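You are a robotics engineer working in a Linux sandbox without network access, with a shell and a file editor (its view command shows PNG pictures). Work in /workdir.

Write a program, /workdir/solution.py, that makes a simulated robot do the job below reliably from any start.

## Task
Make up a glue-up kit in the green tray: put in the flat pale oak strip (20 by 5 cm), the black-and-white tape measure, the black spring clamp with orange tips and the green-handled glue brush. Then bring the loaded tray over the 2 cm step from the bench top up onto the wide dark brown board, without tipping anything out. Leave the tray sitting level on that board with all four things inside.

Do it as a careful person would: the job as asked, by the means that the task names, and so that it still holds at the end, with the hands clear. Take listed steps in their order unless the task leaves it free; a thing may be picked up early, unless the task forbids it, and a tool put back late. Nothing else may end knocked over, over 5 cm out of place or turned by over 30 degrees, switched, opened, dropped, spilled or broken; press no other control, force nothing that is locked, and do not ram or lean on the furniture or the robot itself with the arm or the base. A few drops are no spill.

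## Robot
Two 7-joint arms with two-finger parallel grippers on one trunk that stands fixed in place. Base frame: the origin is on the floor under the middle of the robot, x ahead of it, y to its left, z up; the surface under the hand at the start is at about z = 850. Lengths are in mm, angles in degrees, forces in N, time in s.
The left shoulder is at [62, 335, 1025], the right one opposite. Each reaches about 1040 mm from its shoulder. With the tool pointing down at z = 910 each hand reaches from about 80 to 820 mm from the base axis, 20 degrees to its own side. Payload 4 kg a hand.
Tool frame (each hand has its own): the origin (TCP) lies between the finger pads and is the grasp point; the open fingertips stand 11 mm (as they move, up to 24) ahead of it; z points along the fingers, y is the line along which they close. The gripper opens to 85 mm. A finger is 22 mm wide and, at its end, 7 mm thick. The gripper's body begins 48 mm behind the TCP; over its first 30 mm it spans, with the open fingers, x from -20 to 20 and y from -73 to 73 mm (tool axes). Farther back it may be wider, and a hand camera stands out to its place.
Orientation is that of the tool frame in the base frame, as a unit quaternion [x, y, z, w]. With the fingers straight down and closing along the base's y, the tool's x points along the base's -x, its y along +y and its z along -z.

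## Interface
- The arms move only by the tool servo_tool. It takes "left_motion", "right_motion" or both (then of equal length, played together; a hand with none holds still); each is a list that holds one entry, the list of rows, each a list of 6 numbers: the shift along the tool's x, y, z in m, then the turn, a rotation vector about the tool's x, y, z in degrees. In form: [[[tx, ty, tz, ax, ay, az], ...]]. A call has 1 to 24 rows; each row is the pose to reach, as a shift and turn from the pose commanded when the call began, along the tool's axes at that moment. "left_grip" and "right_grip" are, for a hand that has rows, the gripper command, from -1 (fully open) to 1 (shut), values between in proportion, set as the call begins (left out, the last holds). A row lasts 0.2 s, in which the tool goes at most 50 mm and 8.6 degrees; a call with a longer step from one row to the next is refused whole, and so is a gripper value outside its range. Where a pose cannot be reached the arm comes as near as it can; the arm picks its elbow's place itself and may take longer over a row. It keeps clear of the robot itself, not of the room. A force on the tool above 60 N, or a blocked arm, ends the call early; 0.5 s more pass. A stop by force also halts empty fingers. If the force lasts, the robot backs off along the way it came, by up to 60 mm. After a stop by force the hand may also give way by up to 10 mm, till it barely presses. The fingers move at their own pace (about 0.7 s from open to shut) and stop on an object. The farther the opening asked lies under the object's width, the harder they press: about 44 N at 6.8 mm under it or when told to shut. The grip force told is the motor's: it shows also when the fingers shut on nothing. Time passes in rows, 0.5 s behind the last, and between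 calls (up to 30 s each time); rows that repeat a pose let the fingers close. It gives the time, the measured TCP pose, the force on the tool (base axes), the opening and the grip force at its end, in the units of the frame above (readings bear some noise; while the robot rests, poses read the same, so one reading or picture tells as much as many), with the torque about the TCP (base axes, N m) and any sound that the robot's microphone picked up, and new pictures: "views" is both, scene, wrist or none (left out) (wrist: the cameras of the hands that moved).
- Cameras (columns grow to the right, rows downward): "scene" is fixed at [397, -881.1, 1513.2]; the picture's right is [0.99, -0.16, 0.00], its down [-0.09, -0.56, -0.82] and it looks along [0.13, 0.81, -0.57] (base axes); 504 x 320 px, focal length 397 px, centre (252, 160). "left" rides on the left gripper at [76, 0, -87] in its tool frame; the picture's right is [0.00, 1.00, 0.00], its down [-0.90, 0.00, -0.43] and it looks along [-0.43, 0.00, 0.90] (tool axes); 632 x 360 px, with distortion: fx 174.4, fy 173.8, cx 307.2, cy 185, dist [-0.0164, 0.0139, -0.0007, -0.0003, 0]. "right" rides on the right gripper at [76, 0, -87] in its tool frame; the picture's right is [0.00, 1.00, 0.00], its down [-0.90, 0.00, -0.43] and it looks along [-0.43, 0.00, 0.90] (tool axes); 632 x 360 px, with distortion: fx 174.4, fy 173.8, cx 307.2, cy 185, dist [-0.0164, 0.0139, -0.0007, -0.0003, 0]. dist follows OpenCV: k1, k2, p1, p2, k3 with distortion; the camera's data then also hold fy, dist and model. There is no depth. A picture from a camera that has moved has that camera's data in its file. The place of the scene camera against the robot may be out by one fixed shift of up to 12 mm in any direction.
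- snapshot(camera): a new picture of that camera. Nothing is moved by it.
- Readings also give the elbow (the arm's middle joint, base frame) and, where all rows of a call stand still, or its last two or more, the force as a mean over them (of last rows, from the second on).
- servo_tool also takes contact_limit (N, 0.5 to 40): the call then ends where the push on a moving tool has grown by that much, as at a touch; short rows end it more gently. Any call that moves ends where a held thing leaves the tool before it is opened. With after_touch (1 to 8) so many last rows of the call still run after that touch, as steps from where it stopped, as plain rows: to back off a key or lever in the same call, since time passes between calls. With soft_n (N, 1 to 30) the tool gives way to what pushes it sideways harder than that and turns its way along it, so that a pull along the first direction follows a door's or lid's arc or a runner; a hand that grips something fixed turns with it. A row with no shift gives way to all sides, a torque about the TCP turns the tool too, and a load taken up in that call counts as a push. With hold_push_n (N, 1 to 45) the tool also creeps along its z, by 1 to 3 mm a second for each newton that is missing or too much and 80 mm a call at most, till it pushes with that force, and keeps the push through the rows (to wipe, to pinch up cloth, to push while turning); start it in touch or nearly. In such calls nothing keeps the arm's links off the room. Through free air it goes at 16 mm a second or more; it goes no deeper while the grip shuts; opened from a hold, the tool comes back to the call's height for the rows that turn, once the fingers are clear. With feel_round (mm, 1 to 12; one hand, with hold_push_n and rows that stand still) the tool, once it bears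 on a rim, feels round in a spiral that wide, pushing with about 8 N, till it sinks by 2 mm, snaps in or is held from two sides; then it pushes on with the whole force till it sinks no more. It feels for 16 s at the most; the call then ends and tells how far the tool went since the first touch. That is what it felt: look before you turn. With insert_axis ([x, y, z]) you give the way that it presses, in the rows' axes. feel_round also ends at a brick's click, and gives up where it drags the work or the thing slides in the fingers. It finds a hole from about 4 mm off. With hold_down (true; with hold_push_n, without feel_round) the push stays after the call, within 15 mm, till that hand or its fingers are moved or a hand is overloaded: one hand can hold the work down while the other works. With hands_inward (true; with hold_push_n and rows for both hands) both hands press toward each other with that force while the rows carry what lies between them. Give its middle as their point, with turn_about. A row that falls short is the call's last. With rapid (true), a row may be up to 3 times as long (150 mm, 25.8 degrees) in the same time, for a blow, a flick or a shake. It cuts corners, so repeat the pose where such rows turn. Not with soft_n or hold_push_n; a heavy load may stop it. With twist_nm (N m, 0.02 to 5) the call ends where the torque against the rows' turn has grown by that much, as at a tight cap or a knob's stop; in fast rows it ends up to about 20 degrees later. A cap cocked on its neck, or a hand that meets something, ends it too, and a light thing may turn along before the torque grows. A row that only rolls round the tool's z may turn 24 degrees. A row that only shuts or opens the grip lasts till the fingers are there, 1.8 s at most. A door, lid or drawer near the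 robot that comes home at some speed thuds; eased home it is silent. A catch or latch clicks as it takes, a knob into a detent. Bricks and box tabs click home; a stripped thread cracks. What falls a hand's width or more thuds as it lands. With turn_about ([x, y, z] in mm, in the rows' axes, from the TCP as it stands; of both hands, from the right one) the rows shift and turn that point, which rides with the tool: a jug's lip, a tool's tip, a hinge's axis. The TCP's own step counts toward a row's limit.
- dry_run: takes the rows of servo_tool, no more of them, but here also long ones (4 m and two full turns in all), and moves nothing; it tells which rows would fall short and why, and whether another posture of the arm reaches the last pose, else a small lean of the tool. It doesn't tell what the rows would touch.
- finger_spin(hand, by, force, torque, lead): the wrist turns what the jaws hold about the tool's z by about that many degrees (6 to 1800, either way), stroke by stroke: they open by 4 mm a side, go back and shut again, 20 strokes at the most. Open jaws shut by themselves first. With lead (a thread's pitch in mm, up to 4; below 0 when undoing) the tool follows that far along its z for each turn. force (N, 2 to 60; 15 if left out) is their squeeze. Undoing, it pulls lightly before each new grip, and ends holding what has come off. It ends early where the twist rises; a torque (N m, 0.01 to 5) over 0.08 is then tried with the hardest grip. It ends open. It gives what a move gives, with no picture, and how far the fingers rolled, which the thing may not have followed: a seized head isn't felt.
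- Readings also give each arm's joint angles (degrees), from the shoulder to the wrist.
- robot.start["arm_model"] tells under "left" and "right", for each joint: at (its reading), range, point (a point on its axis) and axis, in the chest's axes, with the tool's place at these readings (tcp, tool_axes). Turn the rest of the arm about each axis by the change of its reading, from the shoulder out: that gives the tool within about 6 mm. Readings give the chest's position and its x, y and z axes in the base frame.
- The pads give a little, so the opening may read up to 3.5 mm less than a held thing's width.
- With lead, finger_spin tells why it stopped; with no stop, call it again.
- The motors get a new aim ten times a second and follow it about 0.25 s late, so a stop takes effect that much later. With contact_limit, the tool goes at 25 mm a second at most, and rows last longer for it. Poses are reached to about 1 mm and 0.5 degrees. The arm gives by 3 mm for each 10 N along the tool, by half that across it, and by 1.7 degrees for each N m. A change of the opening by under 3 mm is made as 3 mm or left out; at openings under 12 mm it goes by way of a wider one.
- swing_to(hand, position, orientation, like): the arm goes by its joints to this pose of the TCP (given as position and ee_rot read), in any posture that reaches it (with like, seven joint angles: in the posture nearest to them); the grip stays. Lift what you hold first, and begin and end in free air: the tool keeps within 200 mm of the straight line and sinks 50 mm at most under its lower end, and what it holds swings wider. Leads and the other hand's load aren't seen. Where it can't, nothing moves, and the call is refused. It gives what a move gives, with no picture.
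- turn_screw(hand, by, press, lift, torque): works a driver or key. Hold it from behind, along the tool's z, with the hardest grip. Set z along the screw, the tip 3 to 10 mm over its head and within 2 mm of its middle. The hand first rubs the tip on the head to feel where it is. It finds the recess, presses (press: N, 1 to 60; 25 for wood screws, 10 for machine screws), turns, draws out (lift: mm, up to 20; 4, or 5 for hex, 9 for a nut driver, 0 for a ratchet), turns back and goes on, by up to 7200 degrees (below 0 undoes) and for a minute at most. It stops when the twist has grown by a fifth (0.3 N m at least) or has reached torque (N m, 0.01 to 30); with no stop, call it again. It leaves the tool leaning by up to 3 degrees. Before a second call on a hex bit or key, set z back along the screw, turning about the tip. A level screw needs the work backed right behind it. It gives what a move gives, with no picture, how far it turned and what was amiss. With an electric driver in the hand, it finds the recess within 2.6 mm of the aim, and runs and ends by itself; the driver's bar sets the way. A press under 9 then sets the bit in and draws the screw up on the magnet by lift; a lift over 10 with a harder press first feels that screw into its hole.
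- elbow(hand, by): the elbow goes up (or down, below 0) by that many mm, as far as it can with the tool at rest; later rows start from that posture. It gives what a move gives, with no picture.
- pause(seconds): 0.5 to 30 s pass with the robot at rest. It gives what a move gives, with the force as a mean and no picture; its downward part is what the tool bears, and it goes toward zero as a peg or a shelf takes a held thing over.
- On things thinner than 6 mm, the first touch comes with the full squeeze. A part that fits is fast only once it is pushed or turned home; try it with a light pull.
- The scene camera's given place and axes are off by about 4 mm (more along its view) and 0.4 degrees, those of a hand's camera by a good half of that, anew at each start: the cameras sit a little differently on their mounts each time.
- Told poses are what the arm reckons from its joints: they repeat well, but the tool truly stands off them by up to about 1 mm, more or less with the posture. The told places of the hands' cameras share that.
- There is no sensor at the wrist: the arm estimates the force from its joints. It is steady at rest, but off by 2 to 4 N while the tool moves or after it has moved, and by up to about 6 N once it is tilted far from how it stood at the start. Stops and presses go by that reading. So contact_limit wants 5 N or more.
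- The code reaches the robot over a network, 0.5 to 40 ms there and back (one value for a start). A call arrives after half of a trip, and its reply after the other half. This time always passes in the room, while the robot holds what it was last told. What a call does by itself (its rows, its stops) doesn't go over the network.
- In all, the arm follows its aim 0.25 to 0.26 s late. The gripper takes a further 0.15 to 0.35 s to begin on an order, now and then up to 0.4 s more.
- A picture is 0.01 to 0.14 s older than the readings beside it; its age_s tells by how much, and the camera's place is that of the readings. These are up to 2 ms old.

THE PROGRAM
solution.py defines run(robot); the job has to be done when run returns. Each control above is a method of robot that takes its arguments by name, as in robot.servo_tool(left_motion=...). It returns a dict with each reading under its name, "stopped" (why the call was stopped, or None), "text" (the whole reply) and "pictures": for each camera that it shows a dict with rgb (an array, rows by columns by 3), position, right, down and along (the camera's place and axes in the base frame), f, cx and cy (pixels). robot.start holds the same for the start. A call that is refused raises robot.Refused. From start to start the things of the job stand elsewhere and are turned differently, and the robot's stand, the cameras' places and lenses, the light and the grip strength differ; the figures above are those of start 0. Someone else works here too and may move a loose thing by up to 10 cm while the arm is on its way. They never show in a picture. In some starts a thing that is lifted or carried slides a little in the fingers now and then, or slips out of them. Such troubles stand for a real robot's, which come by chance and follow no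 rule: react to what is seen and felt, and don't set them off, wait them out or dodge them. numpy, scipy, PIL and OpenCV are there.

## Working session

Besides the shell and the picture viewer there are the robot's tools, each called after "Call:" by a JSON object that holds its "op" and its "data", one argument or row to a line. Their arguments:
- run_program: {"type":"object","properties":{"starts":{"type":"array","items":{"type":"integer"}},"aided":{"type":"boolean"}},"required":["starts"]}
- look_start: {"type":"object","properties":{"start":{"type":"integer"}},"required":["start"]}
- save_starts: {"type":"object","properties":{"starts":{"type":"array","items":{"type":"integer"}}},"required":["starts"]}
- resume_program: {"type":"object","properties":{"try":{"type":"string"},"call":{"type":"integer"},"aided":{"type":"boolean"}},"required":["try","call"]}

Start 0 reads:
t: 0.0
left_position: [357.7, 116.5, 1185.7]
left_ee_rot: [-0.001, 1.0, 0.0, 0.0]
left_contact_force: [0.0, 0.0, 0.0]
left_wrist_torque: [0.0, 0.0, 0.0]
left_finger_gap: 85.1
left_gripper_force: 0.0
left_joint angles: [27.5, 8.1, -9.8, 72.2, 1.4, 99.8, 142.9]
left_elbow: [114.1, 308.0, 1441.2]
right_position: [344.4, -151.7, 1176.6]
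right_ee_rot: [0.0, 1.0, 0.0, 0.0]
right_contact_force: [0.0, 0.0, 0.0]
right_wrist_torque: [0.0, 0.0, 0.0]
right_finger_gap: 85.1
right_gripper_force: 0.1
right_joint angles: [32.7, 3.2, 0.9, 79.3, -0.1, 97.5, 148.2]
right_elbow: [83.2, -321.9, 1445.0]
chest position: [0.1, 0.1, 1024.8]
chest axes: [[1.0, 0.0, 0.0], [0.0, 1.0, 0.0], [0.0, 0.0, 1.0]]
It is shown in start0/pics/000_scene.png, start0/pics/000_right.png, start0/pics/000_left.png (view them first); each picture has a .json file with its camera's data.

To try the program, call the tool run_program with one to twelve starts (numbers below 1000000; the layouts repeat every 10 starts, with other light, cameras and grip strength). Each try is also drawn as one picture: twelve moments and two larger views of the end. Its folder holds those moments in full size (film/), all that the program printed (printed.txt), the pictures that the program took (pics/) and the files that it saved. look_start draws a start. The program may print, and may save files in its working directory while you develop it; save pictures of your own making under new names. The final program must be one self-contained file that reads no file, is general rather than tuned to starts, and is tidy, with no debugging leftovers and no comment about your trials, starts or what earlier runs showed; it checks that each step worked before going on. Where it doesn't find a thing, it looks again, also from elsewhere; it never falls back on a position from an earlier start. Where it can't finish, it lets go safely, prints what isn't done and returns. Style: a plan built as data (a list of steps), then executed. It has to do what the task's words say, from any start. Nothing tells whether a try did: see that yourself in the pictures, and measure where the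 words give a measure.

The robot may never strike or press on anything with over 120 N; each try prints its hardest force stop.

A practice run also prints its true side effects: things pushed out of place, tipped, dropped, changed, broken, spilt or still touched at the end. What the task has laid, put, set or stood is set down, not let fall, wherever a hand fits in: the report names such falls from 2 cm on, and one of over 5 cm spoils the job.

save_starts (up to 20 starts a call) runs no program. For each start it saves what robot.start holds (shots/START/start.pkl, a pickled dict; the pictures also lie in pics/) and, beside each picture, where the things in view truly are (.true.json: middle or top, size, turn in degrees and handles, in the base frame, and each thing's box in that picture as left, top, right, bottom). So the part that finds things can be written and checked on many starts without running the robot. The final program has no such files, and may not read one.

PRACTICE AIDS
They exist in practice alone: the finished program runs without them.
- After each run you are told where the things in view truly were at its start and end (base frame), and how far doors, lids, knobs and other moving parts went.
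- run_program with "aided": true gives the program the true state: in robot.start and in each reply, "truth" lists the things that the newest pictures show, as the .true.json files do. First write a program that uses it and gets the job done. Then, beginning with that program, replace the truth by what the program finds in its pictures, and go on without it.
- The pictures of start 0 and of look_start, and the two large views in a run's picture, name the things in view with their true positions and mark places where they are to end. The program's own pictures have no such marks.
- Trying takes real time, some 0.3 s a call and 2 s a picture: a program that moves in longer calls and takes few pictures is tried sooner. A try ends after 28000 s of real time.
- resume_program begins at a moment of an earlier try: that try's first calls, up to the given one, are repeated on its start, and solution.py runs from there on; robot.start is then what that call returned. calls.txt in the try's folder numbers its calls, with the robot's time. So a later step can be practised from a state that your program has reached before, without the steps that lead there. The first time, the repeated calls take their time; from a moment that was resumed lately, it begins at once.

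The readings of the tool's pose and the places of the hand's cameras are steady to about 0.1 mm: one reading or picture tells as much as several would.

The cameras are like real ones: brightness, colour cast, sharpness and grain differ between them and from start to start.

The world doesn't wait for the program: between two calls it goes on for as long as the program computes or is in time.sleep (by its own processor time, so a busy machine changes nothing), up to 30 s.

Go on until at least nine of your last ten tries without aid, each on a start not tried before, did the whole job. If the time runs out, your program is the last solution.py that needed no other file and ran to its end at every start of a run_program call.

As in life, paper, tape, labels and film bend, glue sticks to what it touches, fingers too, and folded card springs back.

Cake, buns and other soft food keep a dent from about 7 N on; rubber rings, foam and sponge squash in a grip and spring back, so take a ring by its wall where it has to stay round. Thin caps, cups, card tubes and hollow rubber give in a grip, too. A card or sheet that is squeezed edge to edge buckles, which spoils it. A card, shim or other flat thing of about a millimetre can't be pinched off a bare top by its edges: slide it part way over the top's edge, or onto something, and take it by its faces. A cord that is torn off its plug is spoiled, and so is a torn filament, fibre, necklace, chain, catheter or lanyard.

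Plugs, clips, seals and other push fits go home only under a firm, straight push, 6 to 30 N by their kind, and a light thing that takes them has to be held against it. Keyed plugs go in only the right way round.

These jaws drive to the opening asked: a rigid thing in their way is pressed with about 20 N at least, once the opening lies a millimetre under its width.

```bash
cd /workdir; ls -laR . | head -50; cat start0/pics/*.json; nproc; free -g; python3 -c "import cv2, scipy, numpy; print(cv2.__version__, scipy.__version__, numpy.__version__)"; python3 --version; pip list 2>/dev/null
```

```text
.:
total 16
drwxr-xr-x  4 agent agent 4096 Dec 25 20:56 .
drwxr-xr-x 22 root  root  4096 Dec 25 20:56 ..
drwxr-xr-x  2 agent agent 4096 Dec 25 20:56 pics
drwxr-xr-x  3 agent agent 4096 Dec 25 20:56 start0

./pics:
total 8
drwxr-xr-x 2 agent agent 4096 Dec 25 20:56 .
drwxr-xr-x 4 agent agent 4096 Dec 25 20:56 ..

./start0:
total 12
drwxr-xr-x 3 agent agent 4096 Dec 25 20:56 .
drwxr-xr-x 4 agent agent 4096 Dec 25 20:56 ..
drwxr-xr-x 2 agent agent 4096 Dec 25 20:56 pics

./start0/pics:
total 880
drwxr-xr-x 2 agent agent   4096 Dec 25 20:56 .
drwxr-xr-x 3 agent agent   4096 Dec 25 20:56 ..
-rw-r--r-- 1 agent agent    271 Jan  1  1970 000_left.json
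-rw-r--r-- 1 agent agent 314515 Jan  1  1970 000_left.png
-rw-r--r-- 1 agent agent    270 Jan  1  1970 000_right.json
-rw-r--r-- 1 agent agent 297971 Jan  1  1970 000_right.png
-rw-r--r-- 1 agent agent    196 Jan  1  1970 000_scene.json
-rw-r--r-- 1 agent agent 266042 Jan  1  1970 000_scene.png
{"position": [282.0, 115.2, 1272.0], "right": [-0.0024, 1.0, 0.0003], "down": [0.903, 0.0021, 0.4297], "along": [0.4297, 0.0013, -0.903], "f": 174.4, "cx": 307.2, "cy": 185.0, "fy": 173.8, "dist": [-0.0164, 0.0139, -0.0007, -0.0003, 0], "model": "radial", "age_s": 0.023}{"position": [269.6, -151.3, 1265.1], "right": [-0.0, 1.0, -0.0001], "down": [0.9027, 0.0, 0.4301], "along": [0.4301, -0.0001, -0.9027], "f": 174.4, "cx": 307.2, "cy": 185.0, "fy": 173.8, "dist": [-0.0164, 0.0139, -0.0007, -0.0003, 0], "model": "radial", "age_s": 0.026}{"position": [397.0, -881.1, 1513.2], "right": [0.9866, -0.1631, 0.0], "down": [-0.093, -0.5628, -0.8213], "along": [0.1339, 0.8103, -0.5705], "f": 396.7, "cx": 252.0, "cy": 160.0, "age_s": 0.069}2
               total        used        free      shared  buff/cache   available
Mem:               3           0           3           0           0           3
Swap:              0           0           0
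4.12.0 1.16.1 2.3.5
Python 3.13.15
```

View /workdir/start0/pics/000_scene.png

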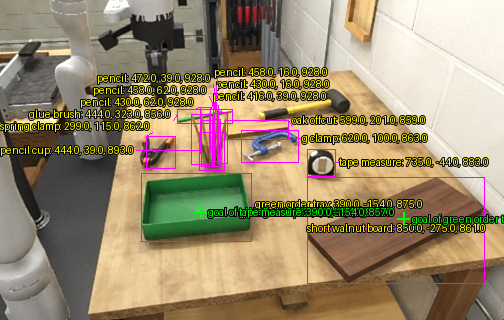

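View /workdir/start0/pics/000_right.png

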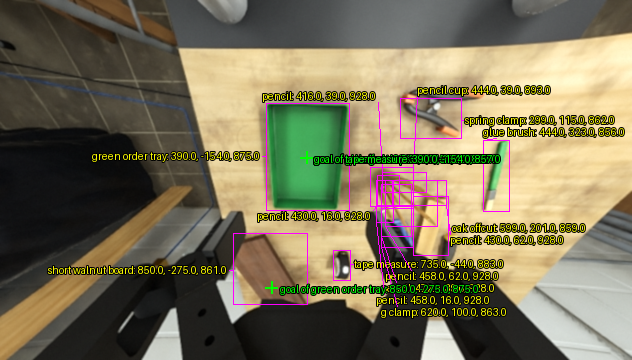

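View /workdir/start0/pics/000_left.png

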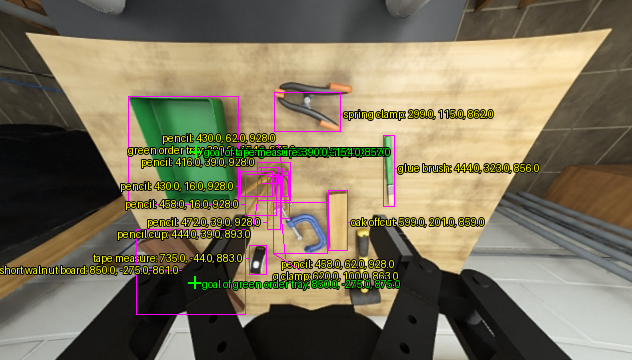

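Call:
{"op": "save_starts", "data": {
  "starts": [0,1,2,3,4,5,6,7,8,9,10,11,12,13,14,15,16,17,18,19]
}}

```text
shots/0: start.pkl, pics/000_scene.true.json, pics/000_right.true.json, pics/000_left.true.json
shots/1: start.pkl, pics/000_scene.true.json, pics/000_right.true.json, pics/000_left.true.json
shots/2: start.pkl, pics/000_scene.true.json, pics/000_right.true.json, pics/000_left.true.json
shots/3: start.pkl, pics/000_scene.true.json, pics/000_right.true.json, pics/000_left.true.json
shots/4: start.pkl, pics/000_scene.true.json, pics/000_right.true.json, pics/000_left.true.json
shots/5: start.pkl, pics/000_scene.true.json, pics/000_right.true.json, pics/000_left.true.json
shots/6: start.pkl, pics/000_scene.true.json, pics/000_right.true.json, pics/000_left.true.json
shots/7: start.pkl, pics/000_scene.true.json, pics/000_right.true.json, pics/000_left.true.json
shots/8: start.pkl, pics/000_scene.true.json, pics/000_right.true.json, pics/000_left.true.json
shots/9: start.pkl, pics/000_scene.true.json, pics/000_right.true.json, pics/000_left.true.json
shots/10: start.pkl, pics/000_scene.true.json, pics/000_right.true.json, pics/000_left.true.json
shots/11: start.pkl, pics/000_scene.true.json, pics/000_right.true.json, pics/000_left.true.json
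shots/12: start.pkl, pics/000_scene.true.json, pics/000_right.true.json, pics/000_left.true.json
shots/13: start.pkl, pics/000_scene.true.json, pics/000_right.true.json, pics/000_left.true.json
shots/14: start.pkl, pics/000_scene.true.json, pics/000_right.true.json, pics/000_left.true.json
shots/15: start.pkl, pics/000_scene.true.json, pics/000_right.true.json, pics/000_left.true.json
shots/16: start.pkl, pics/000_scene.true.json, pics/000_right.true.json, pics/000_left.true.json
shots/17: start.pkl, pics/000_scene.true.json, pics/000_right.true.json, pics/000_left.true.json
shots/18: start.pkl, pics/000_scene.true.json, pics/000_right.true.json, pics/000_left.true.json
shots/19: start.pkl, pics/000_scene.true.json, pics/000_right.true.json, pics/000_left.true.json
```

```bash
cd /workdir; ls -R shots/0; cat shots/0/pics/000_scene.true.json; echo; cat shots/0/pics/000_left.true.json; python3 -c "
import pickle
s=pickle.load(open('shots/0/start.pkl','rb'))
for k,v in s.items():
    if k=='pictures':
        for c,p in v.items():
            print(c,{a:(b if a!='rgb' else b.shape) for a,b in p.items()})
    else: print(k,repr(v))
"
```

```text
shots/0:
pics
start.pkl

shots/0/pics:
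000_left.json
000_left.png
000_left.true.json
000_right.json
000_right.png
000_right.true.json
000_scene.json
000_scene.png
000_scene.true.json
{"time_s": 0.0, "things": [{"name": "oak offcut", "centre": [599.0, 201.0, 859.0], "size": [200.0, 50.0, 18.0], "yaw": 5.0, "tilt": 0, "foot_top_z": [850.0, 868.0], "box": [225, 120, 288, 139]}, {"name": "green order tray", "centre": [390.0, -154.0, 875.0], "size": [240.0, 160.0, 50.0], "yaw": -1.0, "tilt": 0, "foot_top_z": [850.0, 900.0], "box": [141, 173, 251, 241]}, {"name": "glue brush", "centre": [444.0, 323.0, 856.0], "size": [195.0, 16.0, 12.0], "yaw": -166.0, "tilt": 0, "foot_top_z": [850.0, 862.0], "box": [177, 109, 232, 123]}, {"name": "spring clamp", "centre": [299.0, 115.0, 862.0], "size": [152.0, 43.0, 23.0], "yaw": -103.0, "tilt": 2, "foot_top_z": [849.0, 876.0], "handles": [[286.0, 155.0, 861.0]], "box": [146, 136, 175, 168]}, {"name": "tape measure", "centre": [735.0, -44.0, 883.0], "size": [72.0, 32.0, 67.0], "yaw": 168.0, "tilt": 1, "foot_top_z": [850.0, 917.0], "box": [307, 149, 335, 176]}, {"name": "short walnut board", "centre": [850.0, -275.0, 861.0], "size": [420.0, 140.0, 22.0], "yaw": -160.0, "tilt": 0, "foot_top_z": [850.0, 872.0], "box": [307, 177, 484, 283]}, {"name": "pencil", "centre": [430.0, 62.0, 928.0], "size": [8.0, 8.0, 150.0], "yaw": 120.0, "tilt": 12, "foot_top_z": [854.0, 1002.0], "box": [200, 107, 210, 153]}, {"name": "pencil", "centre": [416.0, 39.0, 928.0], "size": [8.0, 8.0, 150.0], "yaw": 180.0, "tilt": 12, "foot_top_z": [854.0, 1002.0], "box": [191, 114, 209, 164]}, {"name": "pencil", "centre": [458.0, 62.0, 928.0], "size": [8.0, 8.0, 150.0], "yaw": 60.0, "tilt": 12, "foot_top_z": [854.0, 1002.0], "box": [213, 105, 218, 161]}, {"name": "pencil", "centre": [430.0, 16.0, 928.0], "size":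 [8.0, 8.0, 150.0], "yaw": -120.0, "tilt": 12, "foot_top_z": [854.0, 1002.0], "box": [201, 120, 212, 166]}, {"name": "pencil", "centre": [472.0, 39.0, 928.0], "size": [8.0, 8.0, 150.0], "yaw": 0.0, "tilt": 12, "foot_top_z": [854.0, 1002.0], "box": [217, 112, 227, 163]}, {"name": "pencil", "centre": [458.0, 16.0, 928.0], "size": [8.0, 8.0, 150.0], "yaw": -60.0, "tilt": 12, "foot_top_z": [854.0, 1002.0], "box": [214, 119, 220, 166]}, {"name": "pencil cup", "centre": [444.0, 39.0, 893.0], "size": [72.0, 70.0, 85.0], "yaw": 0.0, "tilt": 0, "foot_top_z": [850.0, 935.0], "box": [199, 132, 224, 170]}, {"name": "g clamp", "centre": [620.0, 100.0, 863.0], "size": [194.0, 99.0, 27.0], "yaw": 25.0, "tilt": 0, "foot_top_z": [850.0, 877.0], "handles": [[626.0, 145.0, 860.0]], "box": [241, 130, 298, 162]}]}
{"time_s": 0.0, "things": [{"name": "oak offcut", "centre": [599.0, 201.0, 859.0], "size": [200.0, 50.0, 18.0], "yaw": 5.0, "tilt": 0, "foot_top_z": [850.0, 868.0], "box": [328, 190, 347, 250]}, {"name": "green order tray", "centre": [390.0, -154.0, 875.0], "size": [240.0, 160.0, 50.0], "yaw": -1.0, "tilt": 0, "foot_top_z": [850.0, 900.0], "box": [128, 96, 238, 204]}, {"name": "glue brush", "centre": [444.0, 323.0, 856.0], "size": [195.0, 16.0, 12.0], "yaw": -166.0, "tilt": 0, "foot_top_z": [850.0, 862.0], "box": [383, 135, 394, 206]}, {"name": "spring clamp", "centre": [299.0, 115.0, 862.0], "size": [152.0, 43.0, 23.0], "yaw": -103.0, "tilt": 2, "foot_top_z": [849.0, 876.0], "handles": [[286.0, 155.0, 861.0]], "box": [274, 92, 340, 131]}, {"name": "tape measure", "centre": [735.0, -44.0, 883.0], "size": [72.0, 32.0, 67.0], "yaw": 168.0, "tilt": 1, "foot_top_z": [850.0, 917.0], "box": [249, 245, 266, 274]}, {"name": "short walnut board", "centre": [850.0, -275.0, 861.0], "size": [420.0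, 140.0, 22.0], "yaw": -160.0, "tilt": 0, "foot_top_z": [850.0, 872.0], "box": [136, 229, 245, 314]}, {"name": "pencil", "centre": [430.0, 62.0, 928.0], "size": [8.0, 8.0, 150.0], "yaw": 120.0, "tilt": 12, "foot_top_z": [854.0, 1002.0], "box": [282, 171, 288, 196]}, {"name": "pencil", "centre": [416.0, 39.0, 928.0], "size": [8.0, 8.0, 150.0], "yaw": 180.0, "tilt": 12, "foot_top_z": [854.0, 1002.0], "box": [261, 167, 278, 183]}, {"name": "pencil", "centre": [458.0, 62.0, 928.0], "size": [8.0, 8.0, 150.0], "yaw": 60.0, "tilt": 12, "foot_top_z": [854.0, 1002.0], "box": [281, 175, 289, 218]}, {"name": "pencil", "centre": [430.0, 16.0, 928.0], "size": [8.0, 8.0, 150.0], "yaw": -120.0, "tilt": 12, "foot_top_z": [854.0, 1002.0], "box": [240, 171, 272, 196]}, {"name": "pencil", "centre": [472.0, 39.0, 928.0], "size": [8.0, 8.0, 150.0], "yaw": 0.0, "tilt": 12, "foot_top_z": [854.0, 1002.0], "box": [267, 176, 280, 229]}, {"name": "pencil", "centre": [458.0, 16.0, 928.0], "size": [8.0, 8.0, 150.0], "yaw": -60.0, "tilt": 12, "foot_top_z": [854.0, 1002.0], "box": [245, 174, 276, 215]}, {"name": "pencil cup", "centre": [444.0, 39.0, 893.0], "size": [72.0, 70.0, 85.0], "yaw": 0.0, "tilt": 0, "foot_top_z": [850.0, 935.0], "box": [257, 162, 290, 200]}, {"name": "g clamp", "centre": [620.0, 100.0, 863.0], "size": [194.0, 99.0, 27.0], "yaw": 25.0, "tilt": 0, "foot_top_z": [850.0, 877.0], "handles": [[626.0, 145.0, 860.0]], "box": [273, 202, 327, 253]}]}stopped None
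text 't: 0.0\nleft_position: [357.7, 116.5, 1185.7]\nleft_ee_rot: [-0.001, 1.0, 0.0, 0.0]\nleft_contact_force: [0.0, 0.0, 0.0]\nleft_wrist_torque: [0.0, 0.0, 0.0]\nleft_finger_gap: 85.1\nleft_gripper_force: 0.0\nleft_joint angles: [27.5, 8.1, -9.8, 72.2, 1.4, 99.8, 142.9]\nleft_elbow: [114.1, 308.0, 1441.2]\nright_position: [344.4, -151.7, 1176.6]\nright_ee_rot: [0.0, 1.0, 0.0, 0.0]\nright_contact_force: [0.0, 0.0, 0.0]\nright_wrist_torque: [0.0, 0.0, 0.0]\nright_finger_gap: 85.1\nright_gripper_force: 0.1\nright_joint angles: [32.7, 3.2, 0.9, 79.3, -0.1, 97.5, 148.2]\nright_elbow: [83.2, -321.9, 1445.0]\nchest position: [0.1, 0.1, 1024.8]\nchest axes: [[1.0, 0.0, 0.0], [0.0, 1.0, 0.0], [0.0, 0.0, 1.0]]'
t 0.0
left_position [357.7, 116.5, 1185.7]
left_ee_rot [-0.001, 1.0, 0.0, 0.0]
left_contact_force [0.0, 0.0, 0.0]
left_wrist_torque [0.0, 0.0, 0.0]
left_finger_gap 85.1
left_gripper_force 0.0
left_joint angles [27.5, 8.1, -9.8, 72.2, 1.4, 99.8, 142.9]
left_elbow [114.1, 308.0, 1441.2]
right_position [344.4, -151.7, 1176.6]
right_ee_rot [0.0, 1.0, 0.0, 0.0]
right_contact_force [0.0, 0.0, 0.0]
right_wrist_torque [0.0, 0.0, 0.0]
right_finger_gap 85.1
right_gripper_force 0.1
right_joint angles [32.7, 3.2, 0.9, 79.3, -0.1, 97.5, 148.2]
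right_elbow [83.2, -321.9, 1445.0]
chest position [0.1, 0.1, 1024.8]
chest axes [[1.0, 0.0, 0.0], [0.0, 1.0, 0.0], [0.0, 0.0, 1.0]]
scene {'position': array([ 397. , -881.1, 1513.2]), 'right': array([ 0.9866, -0.1631,  0.    ]), 'down': array([-0.093 , -0.5628, -0.8213]), 'along': array([ 0.1339,  0.8103, -0.5705]), 'f': 396.7, 'cx': 252.0, 'cy': 160.0, 'age_s': 0.069, 'rgb': (320, 504, 3)}
right {'position': array([ 269.6, -151.3, 1265.1]), 'right': array([-0.e+00,  1.e+00, -1.e-04]), 'down': array([0.9027, 0.    , 0.4301]), 'along': array([ 4.301e-01, -1.000e-04, -9.027e-01]), 'f': 174.4, 'cx': 307.2, 'cy': 185.0, 'fy': 173.8, 'dist': array([-0.0164,  0.0139, -0.0007, -0.0003,  0.    ]), 'model': 'radial', 'age_s': 0.026, 'rgb': (360, 632, 3)}
left {'position': array([ 282. ,  115.2, 1272. ]), 'right': array([-2.4e-03,  1.0e+00,  3.0e-04]), 'down': array([0.903 , 0.0021, 0.4297]), 'along': array([ 0.4297,  0.0013, -0.903 ]), 'f': 174.4, 'cx': 307.2, 'cy': 185.0, 'fy': 173.8, 'dist': array([-0.0164,  0.0139, -0.0007, -0.0003,  0.    ]), 'model': 'radial', 'age_s': 0.023, 'rgb': (360, 632, 3)}
arm_model {'left': {'at': [27.5, 8.15, -9.78, 72.19, 1.41, 99.8, 142.94], 'range': [[-175.0, 175.0], [-126.0, 126.0], [-175.0, 175.0], [2.0, 145.0], [-175.0, 175.0], [-117.0, 117.0], [-175.0, 175.0]], 'point': [[60.0, 330.0, -128.4], [62.5, 334.8, 0.0], [91.9, 326.7, 208.3], [114.5, 307.8, 416.7], [274.8, 179.3, 452.2], [358.1, 116.4, 470.2], [358.0, 116.3, 302.7]], 'axis': [[0.0, 0.0, -1.0], [0.4617, 0.887, 0.0], [0.1257, -0.0654, 0.9899], [0.6042, 0.7965, -0.0241], [0.7876, -0.5923, 0.1697], [0.601, 0.7992, 0.0002], [-0.0002, 0.0004, -1.0]], 'slides': [False, False, False, False, False, False, False], 'tcp': [357.9, 116.4, 160.7], 'tool_axes': [[-1.0, -0.002, 0.0002], [-0.002, 1.0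, 0.0004], [-0.0002, 0.0004, -1.0]]}, 'right': {'at': [32.71, 3.21, 0.94, 79.26, -0.05, 97.52, 148.2], 'range': [[-175.0, 175.0], [-126.0, 126.0], [-175.0, 175.0], [2.0, 145.0], [-175.0, 175.0], [-117.0, 117.0], [-175.0, 175.0]], 'point': [[60.0, -330.0, -128.4], [62.9, -334.5, 0.0], [76.2, -333.5, 210.1], [82.8, -321.8, 420.1], [255.1, -207.5, 447.4], [344.3, -152.1, 461.3], [344.2, -151.9, 293.8]], 'axis': [[0.0, 0.0, 1.0], [-0.5403, 0.8414, 0.0], [-0.0471, -0.0302, -0.9984], [-0.5266, 0.8501, -0.0009], [-0.8427, -0.5221, -0.1311], [-0.5267, 0.8501, 0.0], [-0.0001, 0.0, 1.0]], 'slides': [False, False, False, False, False, False, False], 'tcp': [344.2, -151.9, 151.8], 'tool_axes': [[-1.0, 0.0003, -0.0001], [0.0003, 1.0, 0.0], [0.0001, 0.0, -1.0]]}}
```

```bash
cd /workdir; mkdir -p v; cat > mont.py <<'E'
import pickle,sys,numpy as np,cv2
def load(i): return pickle.load(open(f'shots/{i}/start.pkl','rb'))
if __name__=='__main__':
    for name,idx in (('a',range(0,6)),('b',range(6,12))):
        ims=[]
        for i in idx:
            im=load(i)['pictures']['scene']['rgb'][:,:,::-1].copy()
            im=cv2.resize(im,None,fx=1.6,fy=1.6,interpolation=cv2.INTER_CUBIC)
            cv2.putText(im,str(i),(5,25),0,0.9,(0,0,255),2)
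            ims.append(im)
        cv2.imwrite(f'v/scene_{name}.png',np.vstack([np.hstack(ims[k:k+2]) for k in (0,2,4)]))
E
python3 mont.py
```

```text
(no output)
```

View /workdir/v/scene_a.png

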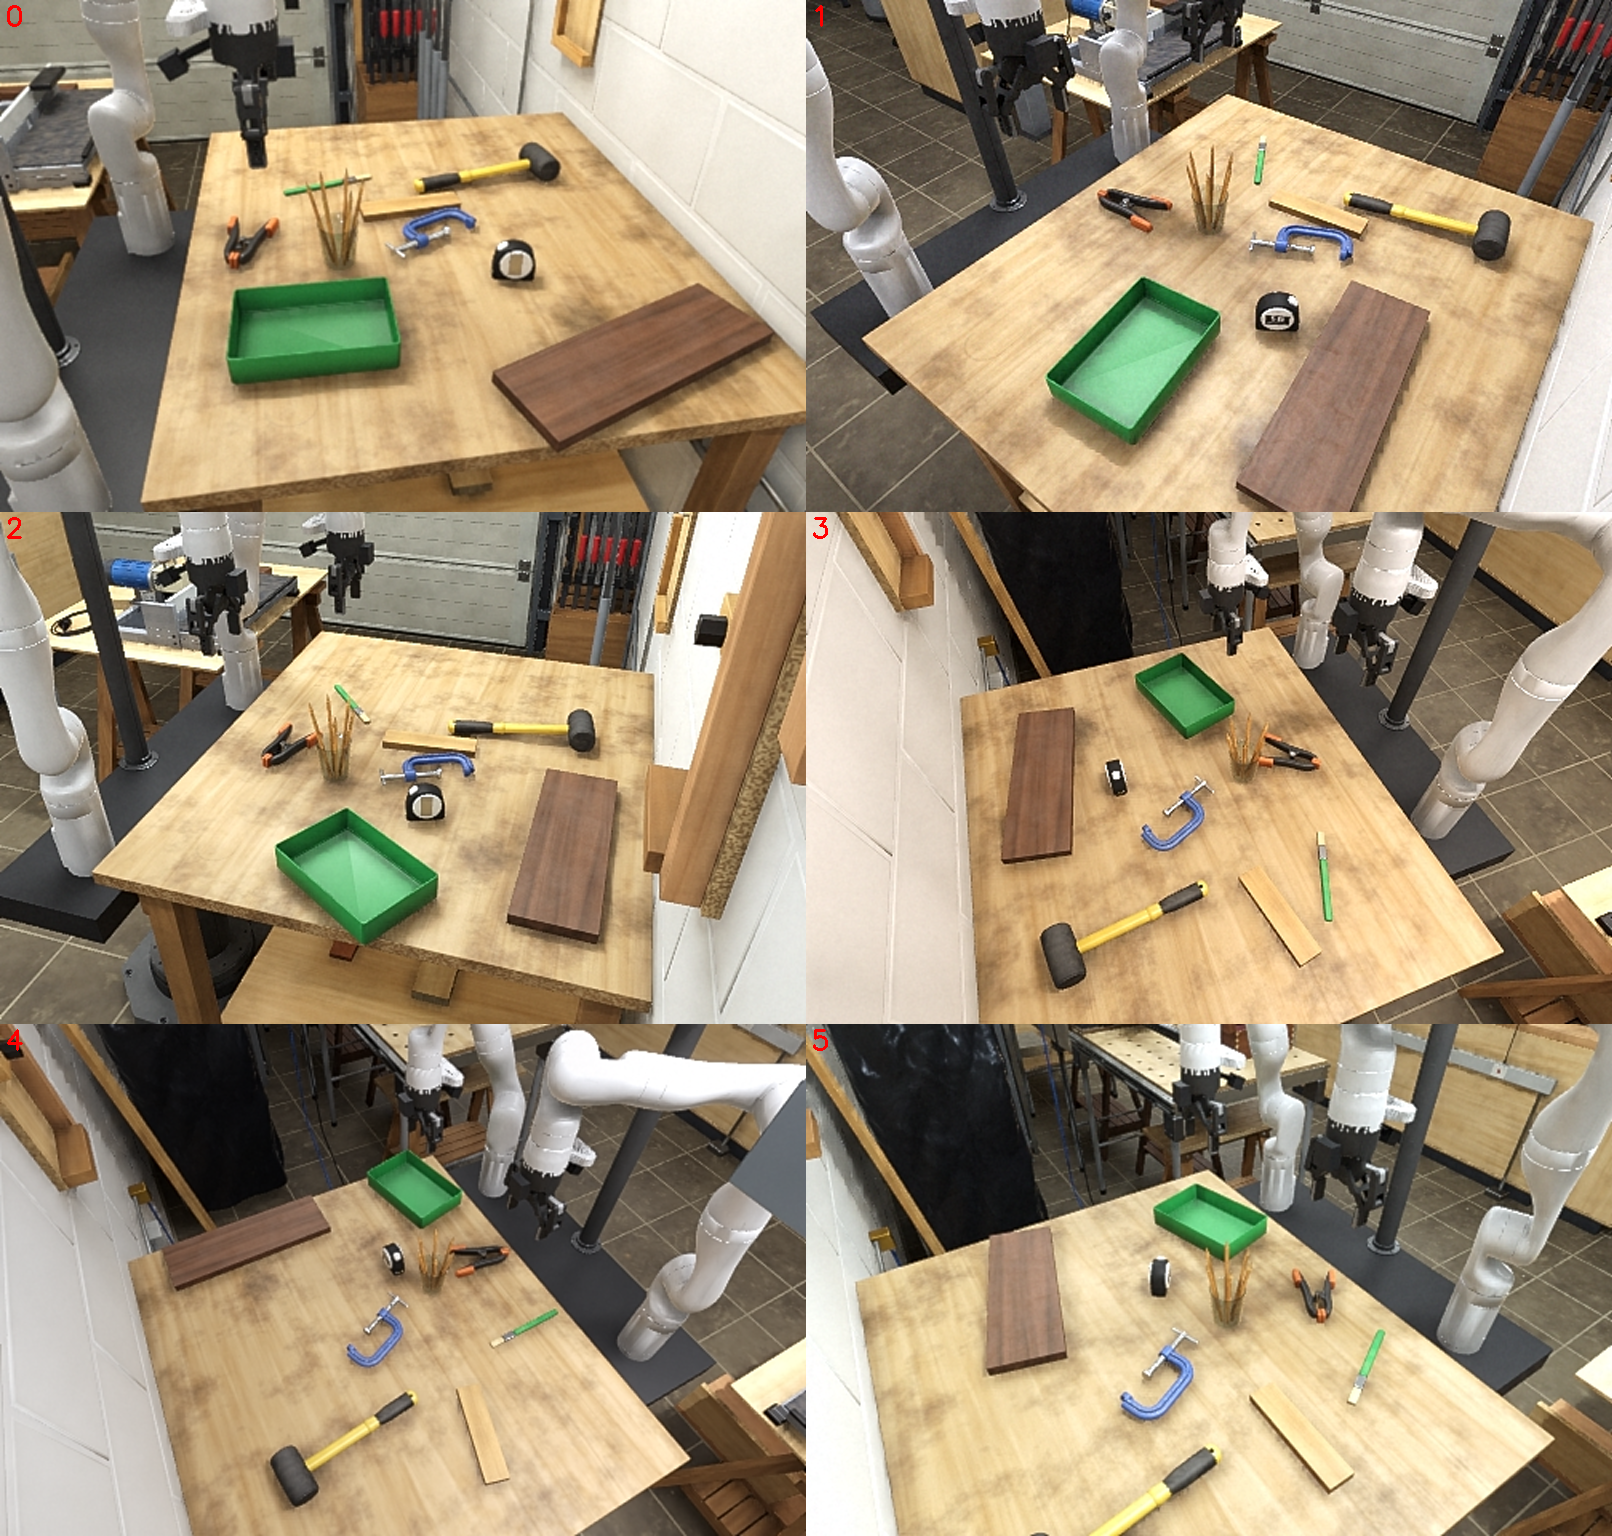

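View /workdir/v/scene_b.png

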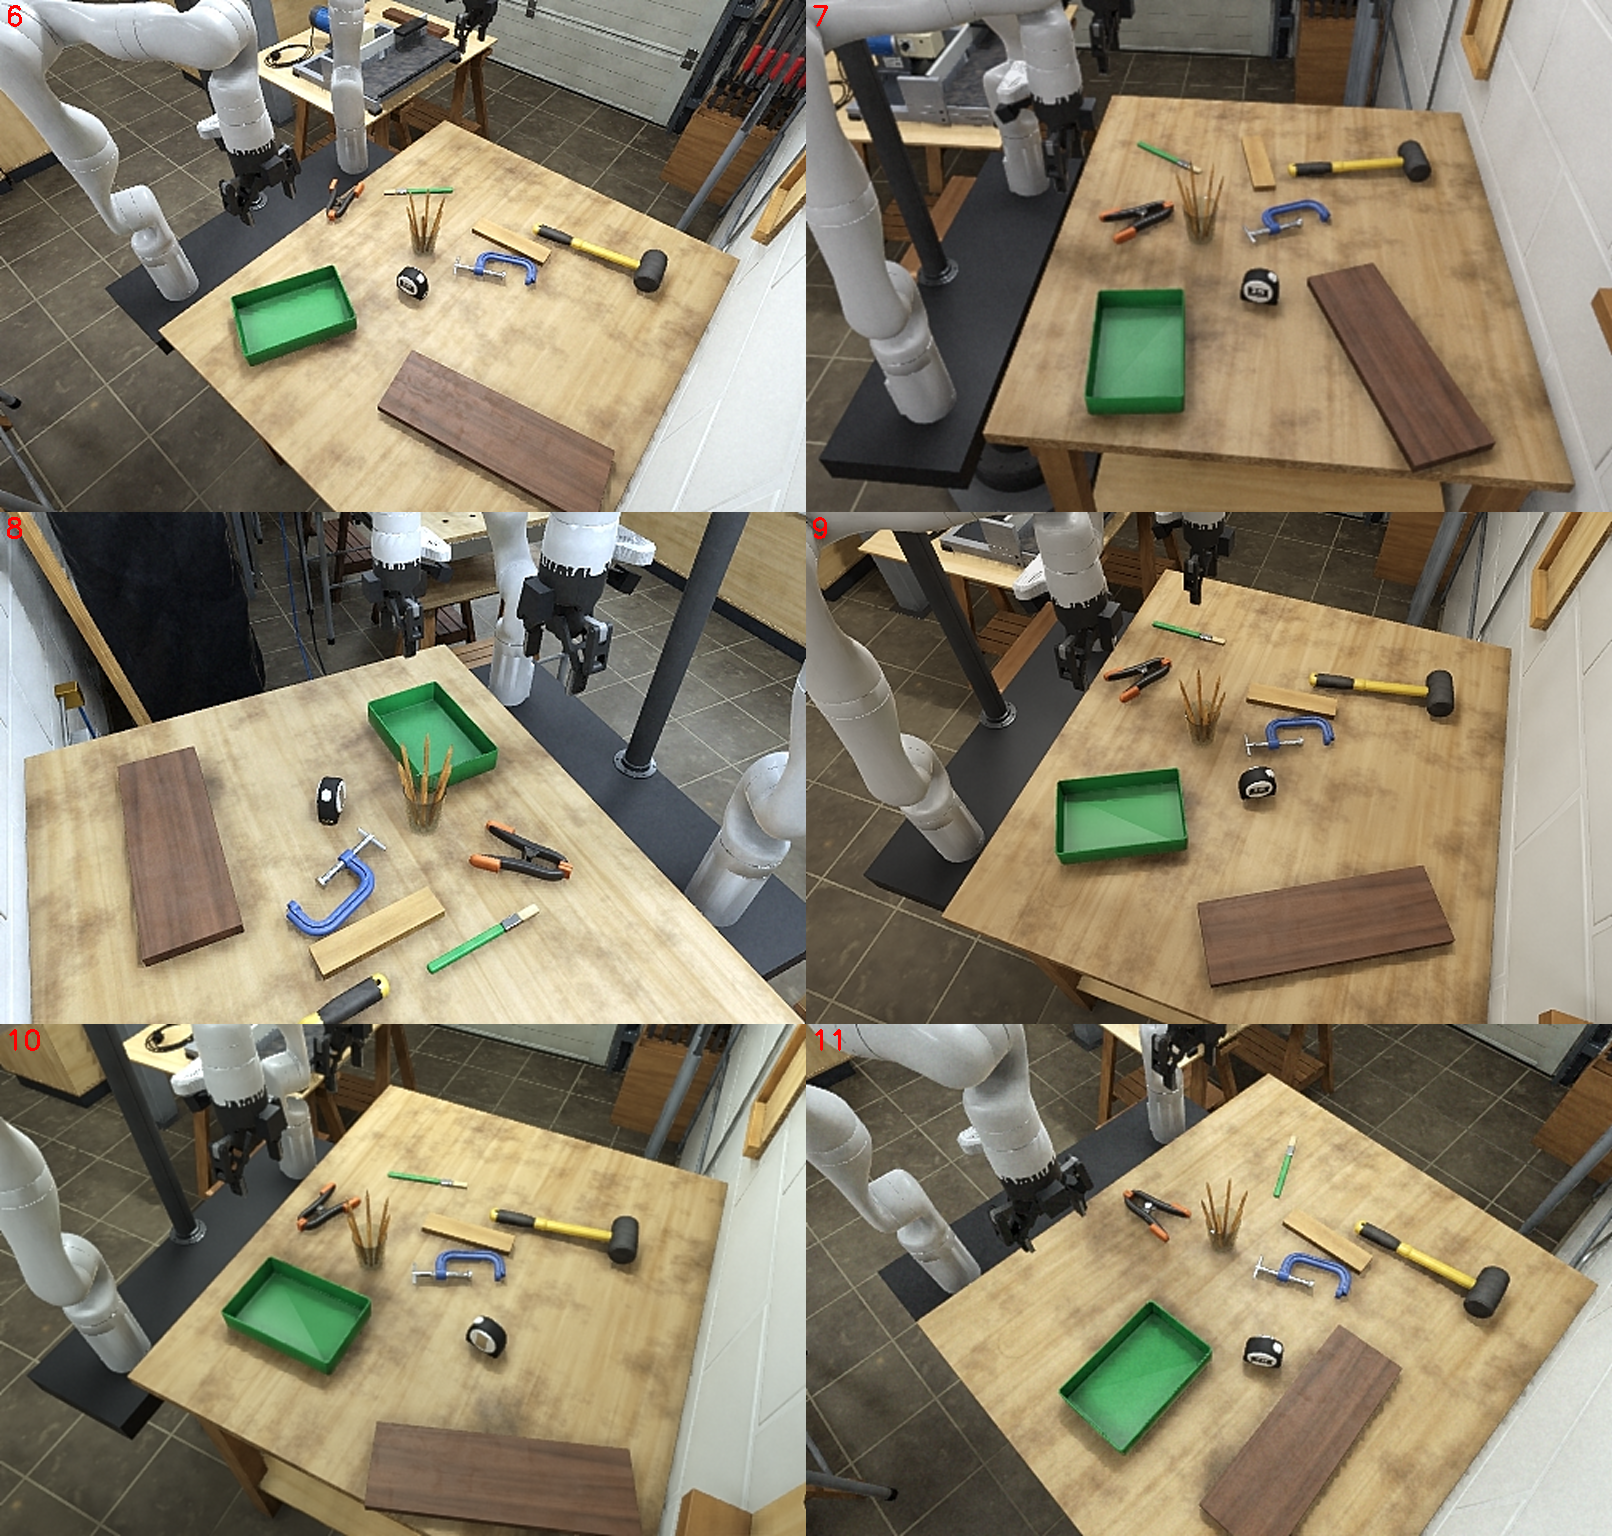

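```bash
cd /workdir; cat > tr.py <<'E'
import json,pickle
def truth(i):
    d={}
    for c in ('scene','left','right'):
        for t in json.load(open(f'shots/{i}/pics/000_{c}.true.json'))['things']:
            if t['name']!='pencil': d.setdefault(t['name'],t)
    return d
if __name__=='__main__':
  for i in range(20):
    s=pickle.load(open(f'shots/{i}/start.pkl','rb'))
    print('---',i,s['left_position'],s['right_position'],s['pictures']['scene']['position'],s['pictures']['scene']['f'],s['pictures']['left']['f'], s['chest position'])
    if i<12:
      for n,t in sorted(truth(i).items()): print('   ',n,t['centre'],t['size'],t['yaw'],t['tilt'],t['foot_top_z'],t.get('handles',''))
E
python3 tr.py
```

```text
--- 0 [357.7, 116.5, 1185.7] [344.4, -151.7, 1176.6] [ 397.  -881.1 1513.2] 396.7 174.4 [0.1, 0.1, 1024.8]
    g clamp [620.0, 100.0, 863.0] [194.0, 99.0, 27.0] 25.0 0 [850.0, 877.0] [[626.0, 145.0, 860.0]]
    glue brush [444.0, 323.0, 856.0] [195.0, 16.0, 12.0] -166.0 0 [850.0, 862.0] 
    green order tray [390.0, -154.0, 875.0] [240.0, 160.0, 50.0] -1.0 0 [850.0, 900.0] 
    oak offcut [599.0, 201.0, 859.0] [200.0, 50.0, 18.0] 5.0 0 [850.0, 868.0] 
    pencil cup [444.0, 39.0, 893.0] [72.0, 70.0, 85.0] 0.0 0 [850.0, 935.0] 
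    short walnut board [850.0, -275.0, 861.0] [420.0, 140.0, 22.0] -160.0 0 [850.0, 872.0] 
    spring clamp [299.0, 115.0, 862.0] [152.0, 43.0, 23.0] -103.0 2 [849.0, 876.0] [[286.0, 155.0, 861.0]]
    tape measure [735.0, -44.0, 883.0] [72.0, 32.0, 67.0] 168.0 1 [850.0, 917.0] 
--- 1 [403.5, 220.4, 1165.1] [350.9, -136.0, 1174.4] [ 962.9 -539.4 1567.2] 335.0 174.4 [-0.2, 0.1, 1024.6]
    g clamp [650.0, 176.0, 863.0] [194.0, 99.0, 27.0] 25.0 0 [850.0, 877.0] [[656.0, 221.0, 860.0]]
    glue brush [428.0, 377.0, 856.0] [195.0, 16.0, 12.0] -62.0 0 [850.0, 862.0] 
    green order tray [577.0, -211.0, 875.0] [240.0, 160.0, 50.0] 95.0 0 [850.0, 900.0] 
    oak offcut [630.0, 277.0, 859.0] [200.0, 50.0, 18.0] 5.0 0 [850.0, 868.0] 
    pencil cup [474.0, 115.0, 893.0] [72.0, 70.0, 85.0] 0.0 0 [850.0, 935.0] 
    short walnut board [862.0, -70.0, 861.0] [420.0, 140.0, 22.0] -85.0 0 [850.0, 872.0] 
    spring clamp [309.0, 39.0, 862.0] [152.0, 43.0, 23.0] -171.0 2 [849.0, 876.0] [[342.0, 67.0, 861.0]]
    tape measure [711.0, -17.0, 883.0] [72.0, 32.0, 67.0] 33.0 1 [850.0, 917.0] 
--- 2 [436.4, 145.1, 1141.9] [330.7, -179.1, 1184.6] [  933.4 -1151.3  1690.4] 439.6 174.4 [0.2, 0.0, 1024.7]
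    g clamp [650.0, -5.0, 863.0] [194.0, 99.0, 27.0] 25.0 0 [850.0, 877.0] [[656.0, 40.0, 860.0]]
    glue brush [406.0, 217.0, 856.0] [195.0, 16.0, 12.0] 132.0 0 [850.0, 862.0] 
    green order tray [616.0, -343.0, 875.0] [240.0, 160.0, 50.0] 149.0 0 [850.0, 900.0] 
    oak offcut [630.0, 96.0, 859.0] [200.0, 50.0, 18.0] 5.0 0 [850.0, 868.0] 
    pencil cup [474.0, -66.0, 893.0] [72.0, 70.0, 85.0] 0.0 0 [850.0, 935.0] 
    short walnut board [950.0, -155.0, 861.0] [420.0, 140.0, 22.0] 89.0 0 [850.0, 872.0] 
    spring clamp [360.0, -12.0, 862.0] [152.0, 43.0, 23.0] -100.0 2 [849.0, 876.0] [[345.0, 28.0, 861.0]]
    tape measure [682.0, -138.0, 883.0] [72.0, 32.0, 67.0] -158.0 1 [850.0, 917.0] 
--- 3 [323.6, 191.5, 1210.4] [449.6, -97.3, 1090.8] [ 775.6  701.  1747.4] 292.2 174.4 [0.1, -0.0, 1024.7]
    g clamp [650.0, 168.0, 863.0] [194.0, 99.0, 27.0] 25.0 0 [850.0, 877.0] [[656.0, 213.0, 860.0]]
    glue brush [417.0, 400.0, 856.0] [195.0, 16.0, 12.0] 66.0 0 [850.0, 862.0] 
    green order tray [527.0, -178.0, 875.0] [240.0, 160.0, 50.0] -73.0 0 [850.0, 900.0] 
    oak offcut [541.0, 443.0, 859.0] [200.0, 50.0, 18.0] 102.0 0 [850.0, 868.0] 
    pencil cup [474.0, 107.0, 893.0] [72.0, 70.0, 85.0] 0.0 0 [850.0, 935.0] 
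    short walnut board [921.0, -41.0, 861.0] [420.0, 140.0, 22.0] -101.0 0 [850.0, 872.0] 
    spring clamp [337.0, 86.0, 862.0] [152.0, 43.0, 23.0] 138.0 2 [849.0, 876.0] [[379.0, 78.0, 861.0]]
    tape measure [758.0, 30.0, 883.0] [72.0, 32.0, 67.0] 88.0 1 [850.0, 917.0] 
--- 4 [358.5, 116.1, 1161.1] [396.7, -233.3, 1124.6] [ 869.7  571.9 1851.8] 299.4 174.4 [0.1, 0.1, 1024.8]
    g clamp [653.0, 50.0, 863.0] [194.0, 99.0, 27.0] 25.0 0 [850.0, 877.0] [[659.0, 95.0, 860.0]]
    glue brush [345.0, 199.0, 856.0] [195.0, 16.0, 12.0] -179.0 0 [850.0, 862.0] 
    green order tray [361.0, -323.0, 875.0] [240.0, 160.0, 50.0] 103.0 0 [850.0, 900.0] 
    oak offcut [572.0, 360.0, 859.0] [200.0, 50.0, 18.0] -105.0 0 [850.0, 868.0] 
    pencil cup [477.0, -11.0, 893.0] [72.0, 70.0, 85.0] 0.0 0 [850.0, 935.0] 
    short walnut board [843.0, -365.0, 861.0] [420.0, 140.0, 22.0] -179.0 0 [850.0, 872.0] 
    spring clamp [318.0, -47.0, 862.0] [152.0, 43.0, 23.0] 164.0 2 [849.0, 876.0] [[359.0, -36.0, 861.0]]
    tape measure [532.0, -117.0, 883.0] [72.0, 32.0, 67.0] 88.0 1 [850.0, 917.0] 
--- 5 [405.6, 216.5, 1147.9] [438.6, -137.3, 1127.4] [ 942.1  683.2 1593.6] 317.3 174.4 [0.0, 0.1, 1024.8]
    g clamp [700.0, 150.0, 863.0] [194.0, 99.0, 27.0] 25.0 0 [850.0, 877.0] [[706.0, 195.0, 860.0]]
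    glue brush [374.0, 329.0, 856.0] [195.0, 16.0, 12.0] -152.0 0 [850.0, 862.0] 
    green order tray [381.0, -197.0, 875.0] [240.0, 160.0, 50.0] 106.0 0 [850.0, 900.0] 
    oak offcut [575.0, 372.0, 859.0] [200.0, 50.0, 18.0] 90.0 0 [850.0, 868.0] 
    pencil cup [524.0, 90.0, 893.0] [72.0, 70.0, 85.0] 0.0 0 [850.0, 935.0] 
    short walnut board [843.0, -208.0, 861.0] [420.0, 140.0, 22.0] -105.0 0 [850.0, 872.0] 
    spring clamp [312.0, 153.0, 862.0] [152.0, 43.0, 23.0] 55.0 2 [849.0, 876.0] [[309.0, 110.0, 861.0]]
    tape measure [588.0, -70.0, 883.0] [72.0, 32.0, 67.0] -127.0 1 [850.0, 917.0] 
--- 6 [311.6, 571.5, 1144.8] [411.5, -205.8, 1166.0] [ 990.2 -518.2 1766.6] 294.6 174.4 [-0.0, -0.1, 1024.8]
    glue brush [382.0, 269.0, 856.0] [195.0, 16.0, 12.0] 43.0 0 [850.0, 862.0] 
    green order tray [435.0, -234.0, 875.0] [240.0, 160.0, 50.0] -117.0 0 [850.0, 900.0] 
    oak offcut [680.0, 272.0, 859.0] [200.0, 50.0, 18.0] 5.0 0 [850.0, 868.0] 
    pencil cup [524.0, 111.0, 893.0] [72.0, 70.0, 85.0] 0.0 0 [850.0, 935.0] 
    short walnut board [908.0, -163.0, 861.0] [420.0, 140.0, 22.0] 11.0 0 [850.0, 872.0] 
    spring clamp [265.0, 106.0, 864.0] [152.0, 43.0, 23.0] -63.0 4 [847.0, 881.0] [[229.0, 128.0, 860.0]]
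    tape measure [582.0, -3.0, 883.0] [72.0, 32.0, 67.0] 4.0 1 [850.0, 917.0] 
--- 7 [343.1, 153.4, 1197.7] [341.0, -158.2, 1168.1] [  648.5 -1027.5  1833. ] 433.7 174.4 [0.1, -0.2, 1024.9]
    glue brush [417.0, 321.0, 856.0] [195.0, 16.0, 12.0] 148.0 0 [850.0, 862.0] 
    green order tray [450.0, -274.0, 875.0] [240.0, 160.0, 50.0] 97.0 0 [850.0, 900.0] 
    oak offcut [630.0, 316.0, 859.0] [200.0, 50.0, 18.0] 102.0 0 [850.0, 868.0] 
    pencil cup [524.0, 50.0, 893.0] [72.0, 70.0, 85.0] 0.0 0 [850.0, 935.0] 
    short walnut board [888.0, -234.0, 861.0] [420.0, 140.0, 22.0] 112.0 0 [850.0, 872.0] 
    spring clamp [379.0, 107.0, 862.0] [152.0, 43.0, 23.0] 33.0 2 [849.0, 876.0] [[361.0, 69.0, 861.0]]
    tape measure [654.0, -110.0, 883.0] [72.0, 32.0, 67.0] -7.0 1 [850.0, 917.0] 
--- 8 [352.2, 133.0, 1203.3] [424.7, -175.4, 1091.2] [ 790.9  614.3 1641.4] 369.7 174.4 [-0.1, 0.1, 1024.8]
    g clamp [650.0, 91.0, 863.0] [194.0, 99.0, 27.0] 25.0 0 [850.0, 877.0] [[656.0, 136.0, 860.0]]
    glue brush [494.0, 267.0, 856.0] [195.0, 16.0, 12.0] 5.0 0 [850.0, 862.0] 
    green order tray [372.0, -146.0, 875.0] [240.0, 160.0, 50.0] 92.0 0 [850.0, 900.0] 
    oak offcut [630.0, 192.0, 859.0] [200.0, 50.0, 18.0] 5.0 0 [850.0, 868.0] 
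    pencil cup [474.0, 30.0, 893.0] [72.0, 70.0, 85.0] 0.0 0 [850.0, 935.0] 
    short walnut board [870.0, -109.0, 861.0] [420.0, 140.0, 22.0] 88.0 0 [850.0, 872.0] 
    spring clamp [347.0, 159.0, 862.0] [152.0, 43.0, 23.0] 129.0 2 [849.0, 876.0] [[387.0, 145.0, 861.0]]
    tape measure [605.0, -66.0, 883.0] [72.0, 32.0, 67.0] 56.0 1 [850.0, 917.0] 
--- 9 [419.8, 187.7, 1120.2] [353.8, -129.4, 1179.6] [ 729.4 -654.5 1813.8] 342.8 174.4 [-0.1, 0.0, 1024.7]
    g clamp [650.0, 90.0, 863.0] [194.0, 99.0, 27.0] 25.0 0 [850.0, 877.0] [[656.0, 135.0, 860.0]]
    glue brush [330.0, 322.0, 856.0] [195.0, 16.0, 12.0] 179.0 0 [850.0, 862.0] 
    green order tray [398.0, -217.0, 875.0] [240.0, 160.0, 50.0] 27.0 0 [850.0, 900.0] 
    oak offcut [630.0, 190.0, 859.0] [200.0, 50.0, 18.0] 5.0 0 [850.0, 868.0] 
    pencil cup [474.0, 29.0, 893.0] [72.0, 70.0, 85.0] 0.0 0 [850.0, 935.0] 
    short walnut board [812.0, -288.0, 861.0] [420.0, 140.0, 22.0] -150.0 0 [850.0, 872.0] 
    spring clamp [265.0, 159.0, 862.0] [152.0, 43.0, 23.0] 52.0 2 [849.0, 876.0] [[259.0, 116.0, 861.0]]
    tape measure [624.0, -62.0, 883.0] [72.0, 32.0, 67.0] 30.0 1 [850.0, 917.0] 
--- 10 [343.1, 154.2, 1203.6] [353.2, -127.3, 1196.0] [ 846.2 -627.9 1773.5] 351.4 174.4 [0.0, -0.0, 1024.8]
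    g clamp [620.0, 100.0, 863.0] [194.0, 99.0, 27.0] 25.0 0 [850.0, 877.0] [[626.0, 145.0, 860.0]]
    glue brush [444.0, 323.0, 856.0] [195.0, 16.0, 12.0] -166.0 0 [850.0, 862.0] 
    green order tray [390.0, -154.0, 875.0] [240.0, 160.0, 50.0] -1.0 0 [850.0, 900.0] 
    oak offcut [599.0, 201.0, 859.0] [200.0, 50.0, 18.0] 5.0 0 [850.0, 868.0] 
    pencil cup [444.0, 39.0, 893.0] [72.0, 70.0, 85.0] 0.0 0 [850.0, 935.0] 
    short walnut board [850.0, -275.0, 861.0] [420.0, 140.0, 22.0] -160.0 0 [850.0, 872.0] 
    spring clamp [299.0, 115.0, 862.0] [152.0, 43.0, 23.0] -103.0 2 [849.0, 876.0] [[286.0, 155.0, 861.0]]
    tape measure [735.0, -44.0, 883.0] [72.0, 32.0, 67.0] 168.0 1 [850.0, 917.0] 
--- 11 [339.8, 161.5, 1191.4] [417.4, -191.3, 1161.7] [ 882.8 -338.8 1780.6] 317.6 174.4 [0.0, 0.0, 1024.7]
    glue brush [428.0, 377.0, 856.0] [195.0, 16.0, 12.0] -62.0 0 [850.0, 862.0] 
    green order tray [577.0, -211.0, 875.0] [240.0, 160.0, 50.0] 95.0 0 [850.0, 900.0] 
    oak offcut [630.0, 277.0, 859.0] [200.0, 50.0, 18.0] 5.0 0 [850.0, 868.0] 
    pencil cup [474.0, 115.0, 893.0] [72.0, 70.0, 85.0] 0.0 0 [850.0, 935.0] 
    short walnut board [862.0, -70.0, 861.0] [420.0, 140.0, 22.0] -85.0 0 [850.0, 872.0] 
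    spring clamp [309.0, 39.0, 862.0] [152.0, 43.0, 23.0] -171.0 2 [849.0, 876.0] [[342.0, 67.0, 861.0]]
    tape measure [711.0, -17.0, 883.0] [72.0, 32.0, 67.0] 33.0 1 [850.0, 917.0] 
--- 12 [354.4, 125.6, 1199.3] [389.2, -245.3, 1175.4] [ 672.6 -649.9 1798.2] 347.4 174.4 [0.1, 0.0, 1024.8]
--- 13 [411.9, 204.2, 1125.4] [369.4, -71.0, 1166.4] [ 909.9 -587.5 1563.2] 321.3 174.4 [-0.1, -0.2, 1024.8]
--- 14 [371.0, 63.4, 1151.3] [402.2, -223.1, 1126.0] [ 283.5  836.5 1591.2] 352.4 174.4 [-0.0, 0.1, 1024.9]
--- 15 [414.1, 198.3, 1125.8] [419.8, -188.8, 1091.1] [ 959.8  708.4 1546.8] 326.9 174.4 [-0.1, -0.0, 1024.8]
--- 16 [313.1, 570.7, 1151.6] [417.2, -193.6, 1156.3] [1001.1 -492.2 1781.7] 285.2 174.4 [0.2, -0.0, 1024.9]
--- 17 [442.1, 126.1, 1090.9] [341.3, -157.9, 1207.4] [ 982.  -388.4 1800.6] 304.4 174.4 [-0.0, -0.0, 1024.9]
--- 18 [342.9, 155.3, 1213.7] [354.9, -124.9, 1179.2] [ 735.5  619.7 1657.8] 370.8 174.4 [0.1, 0.0, 1024.9]
--- 19 [322.0, 562.3, 1171.1] [407.5, -213.6, 1173.7] [ 798.2 1051.8 1912. ] 439.6 174.4 [0.1, 0.0, 1024.8]
```

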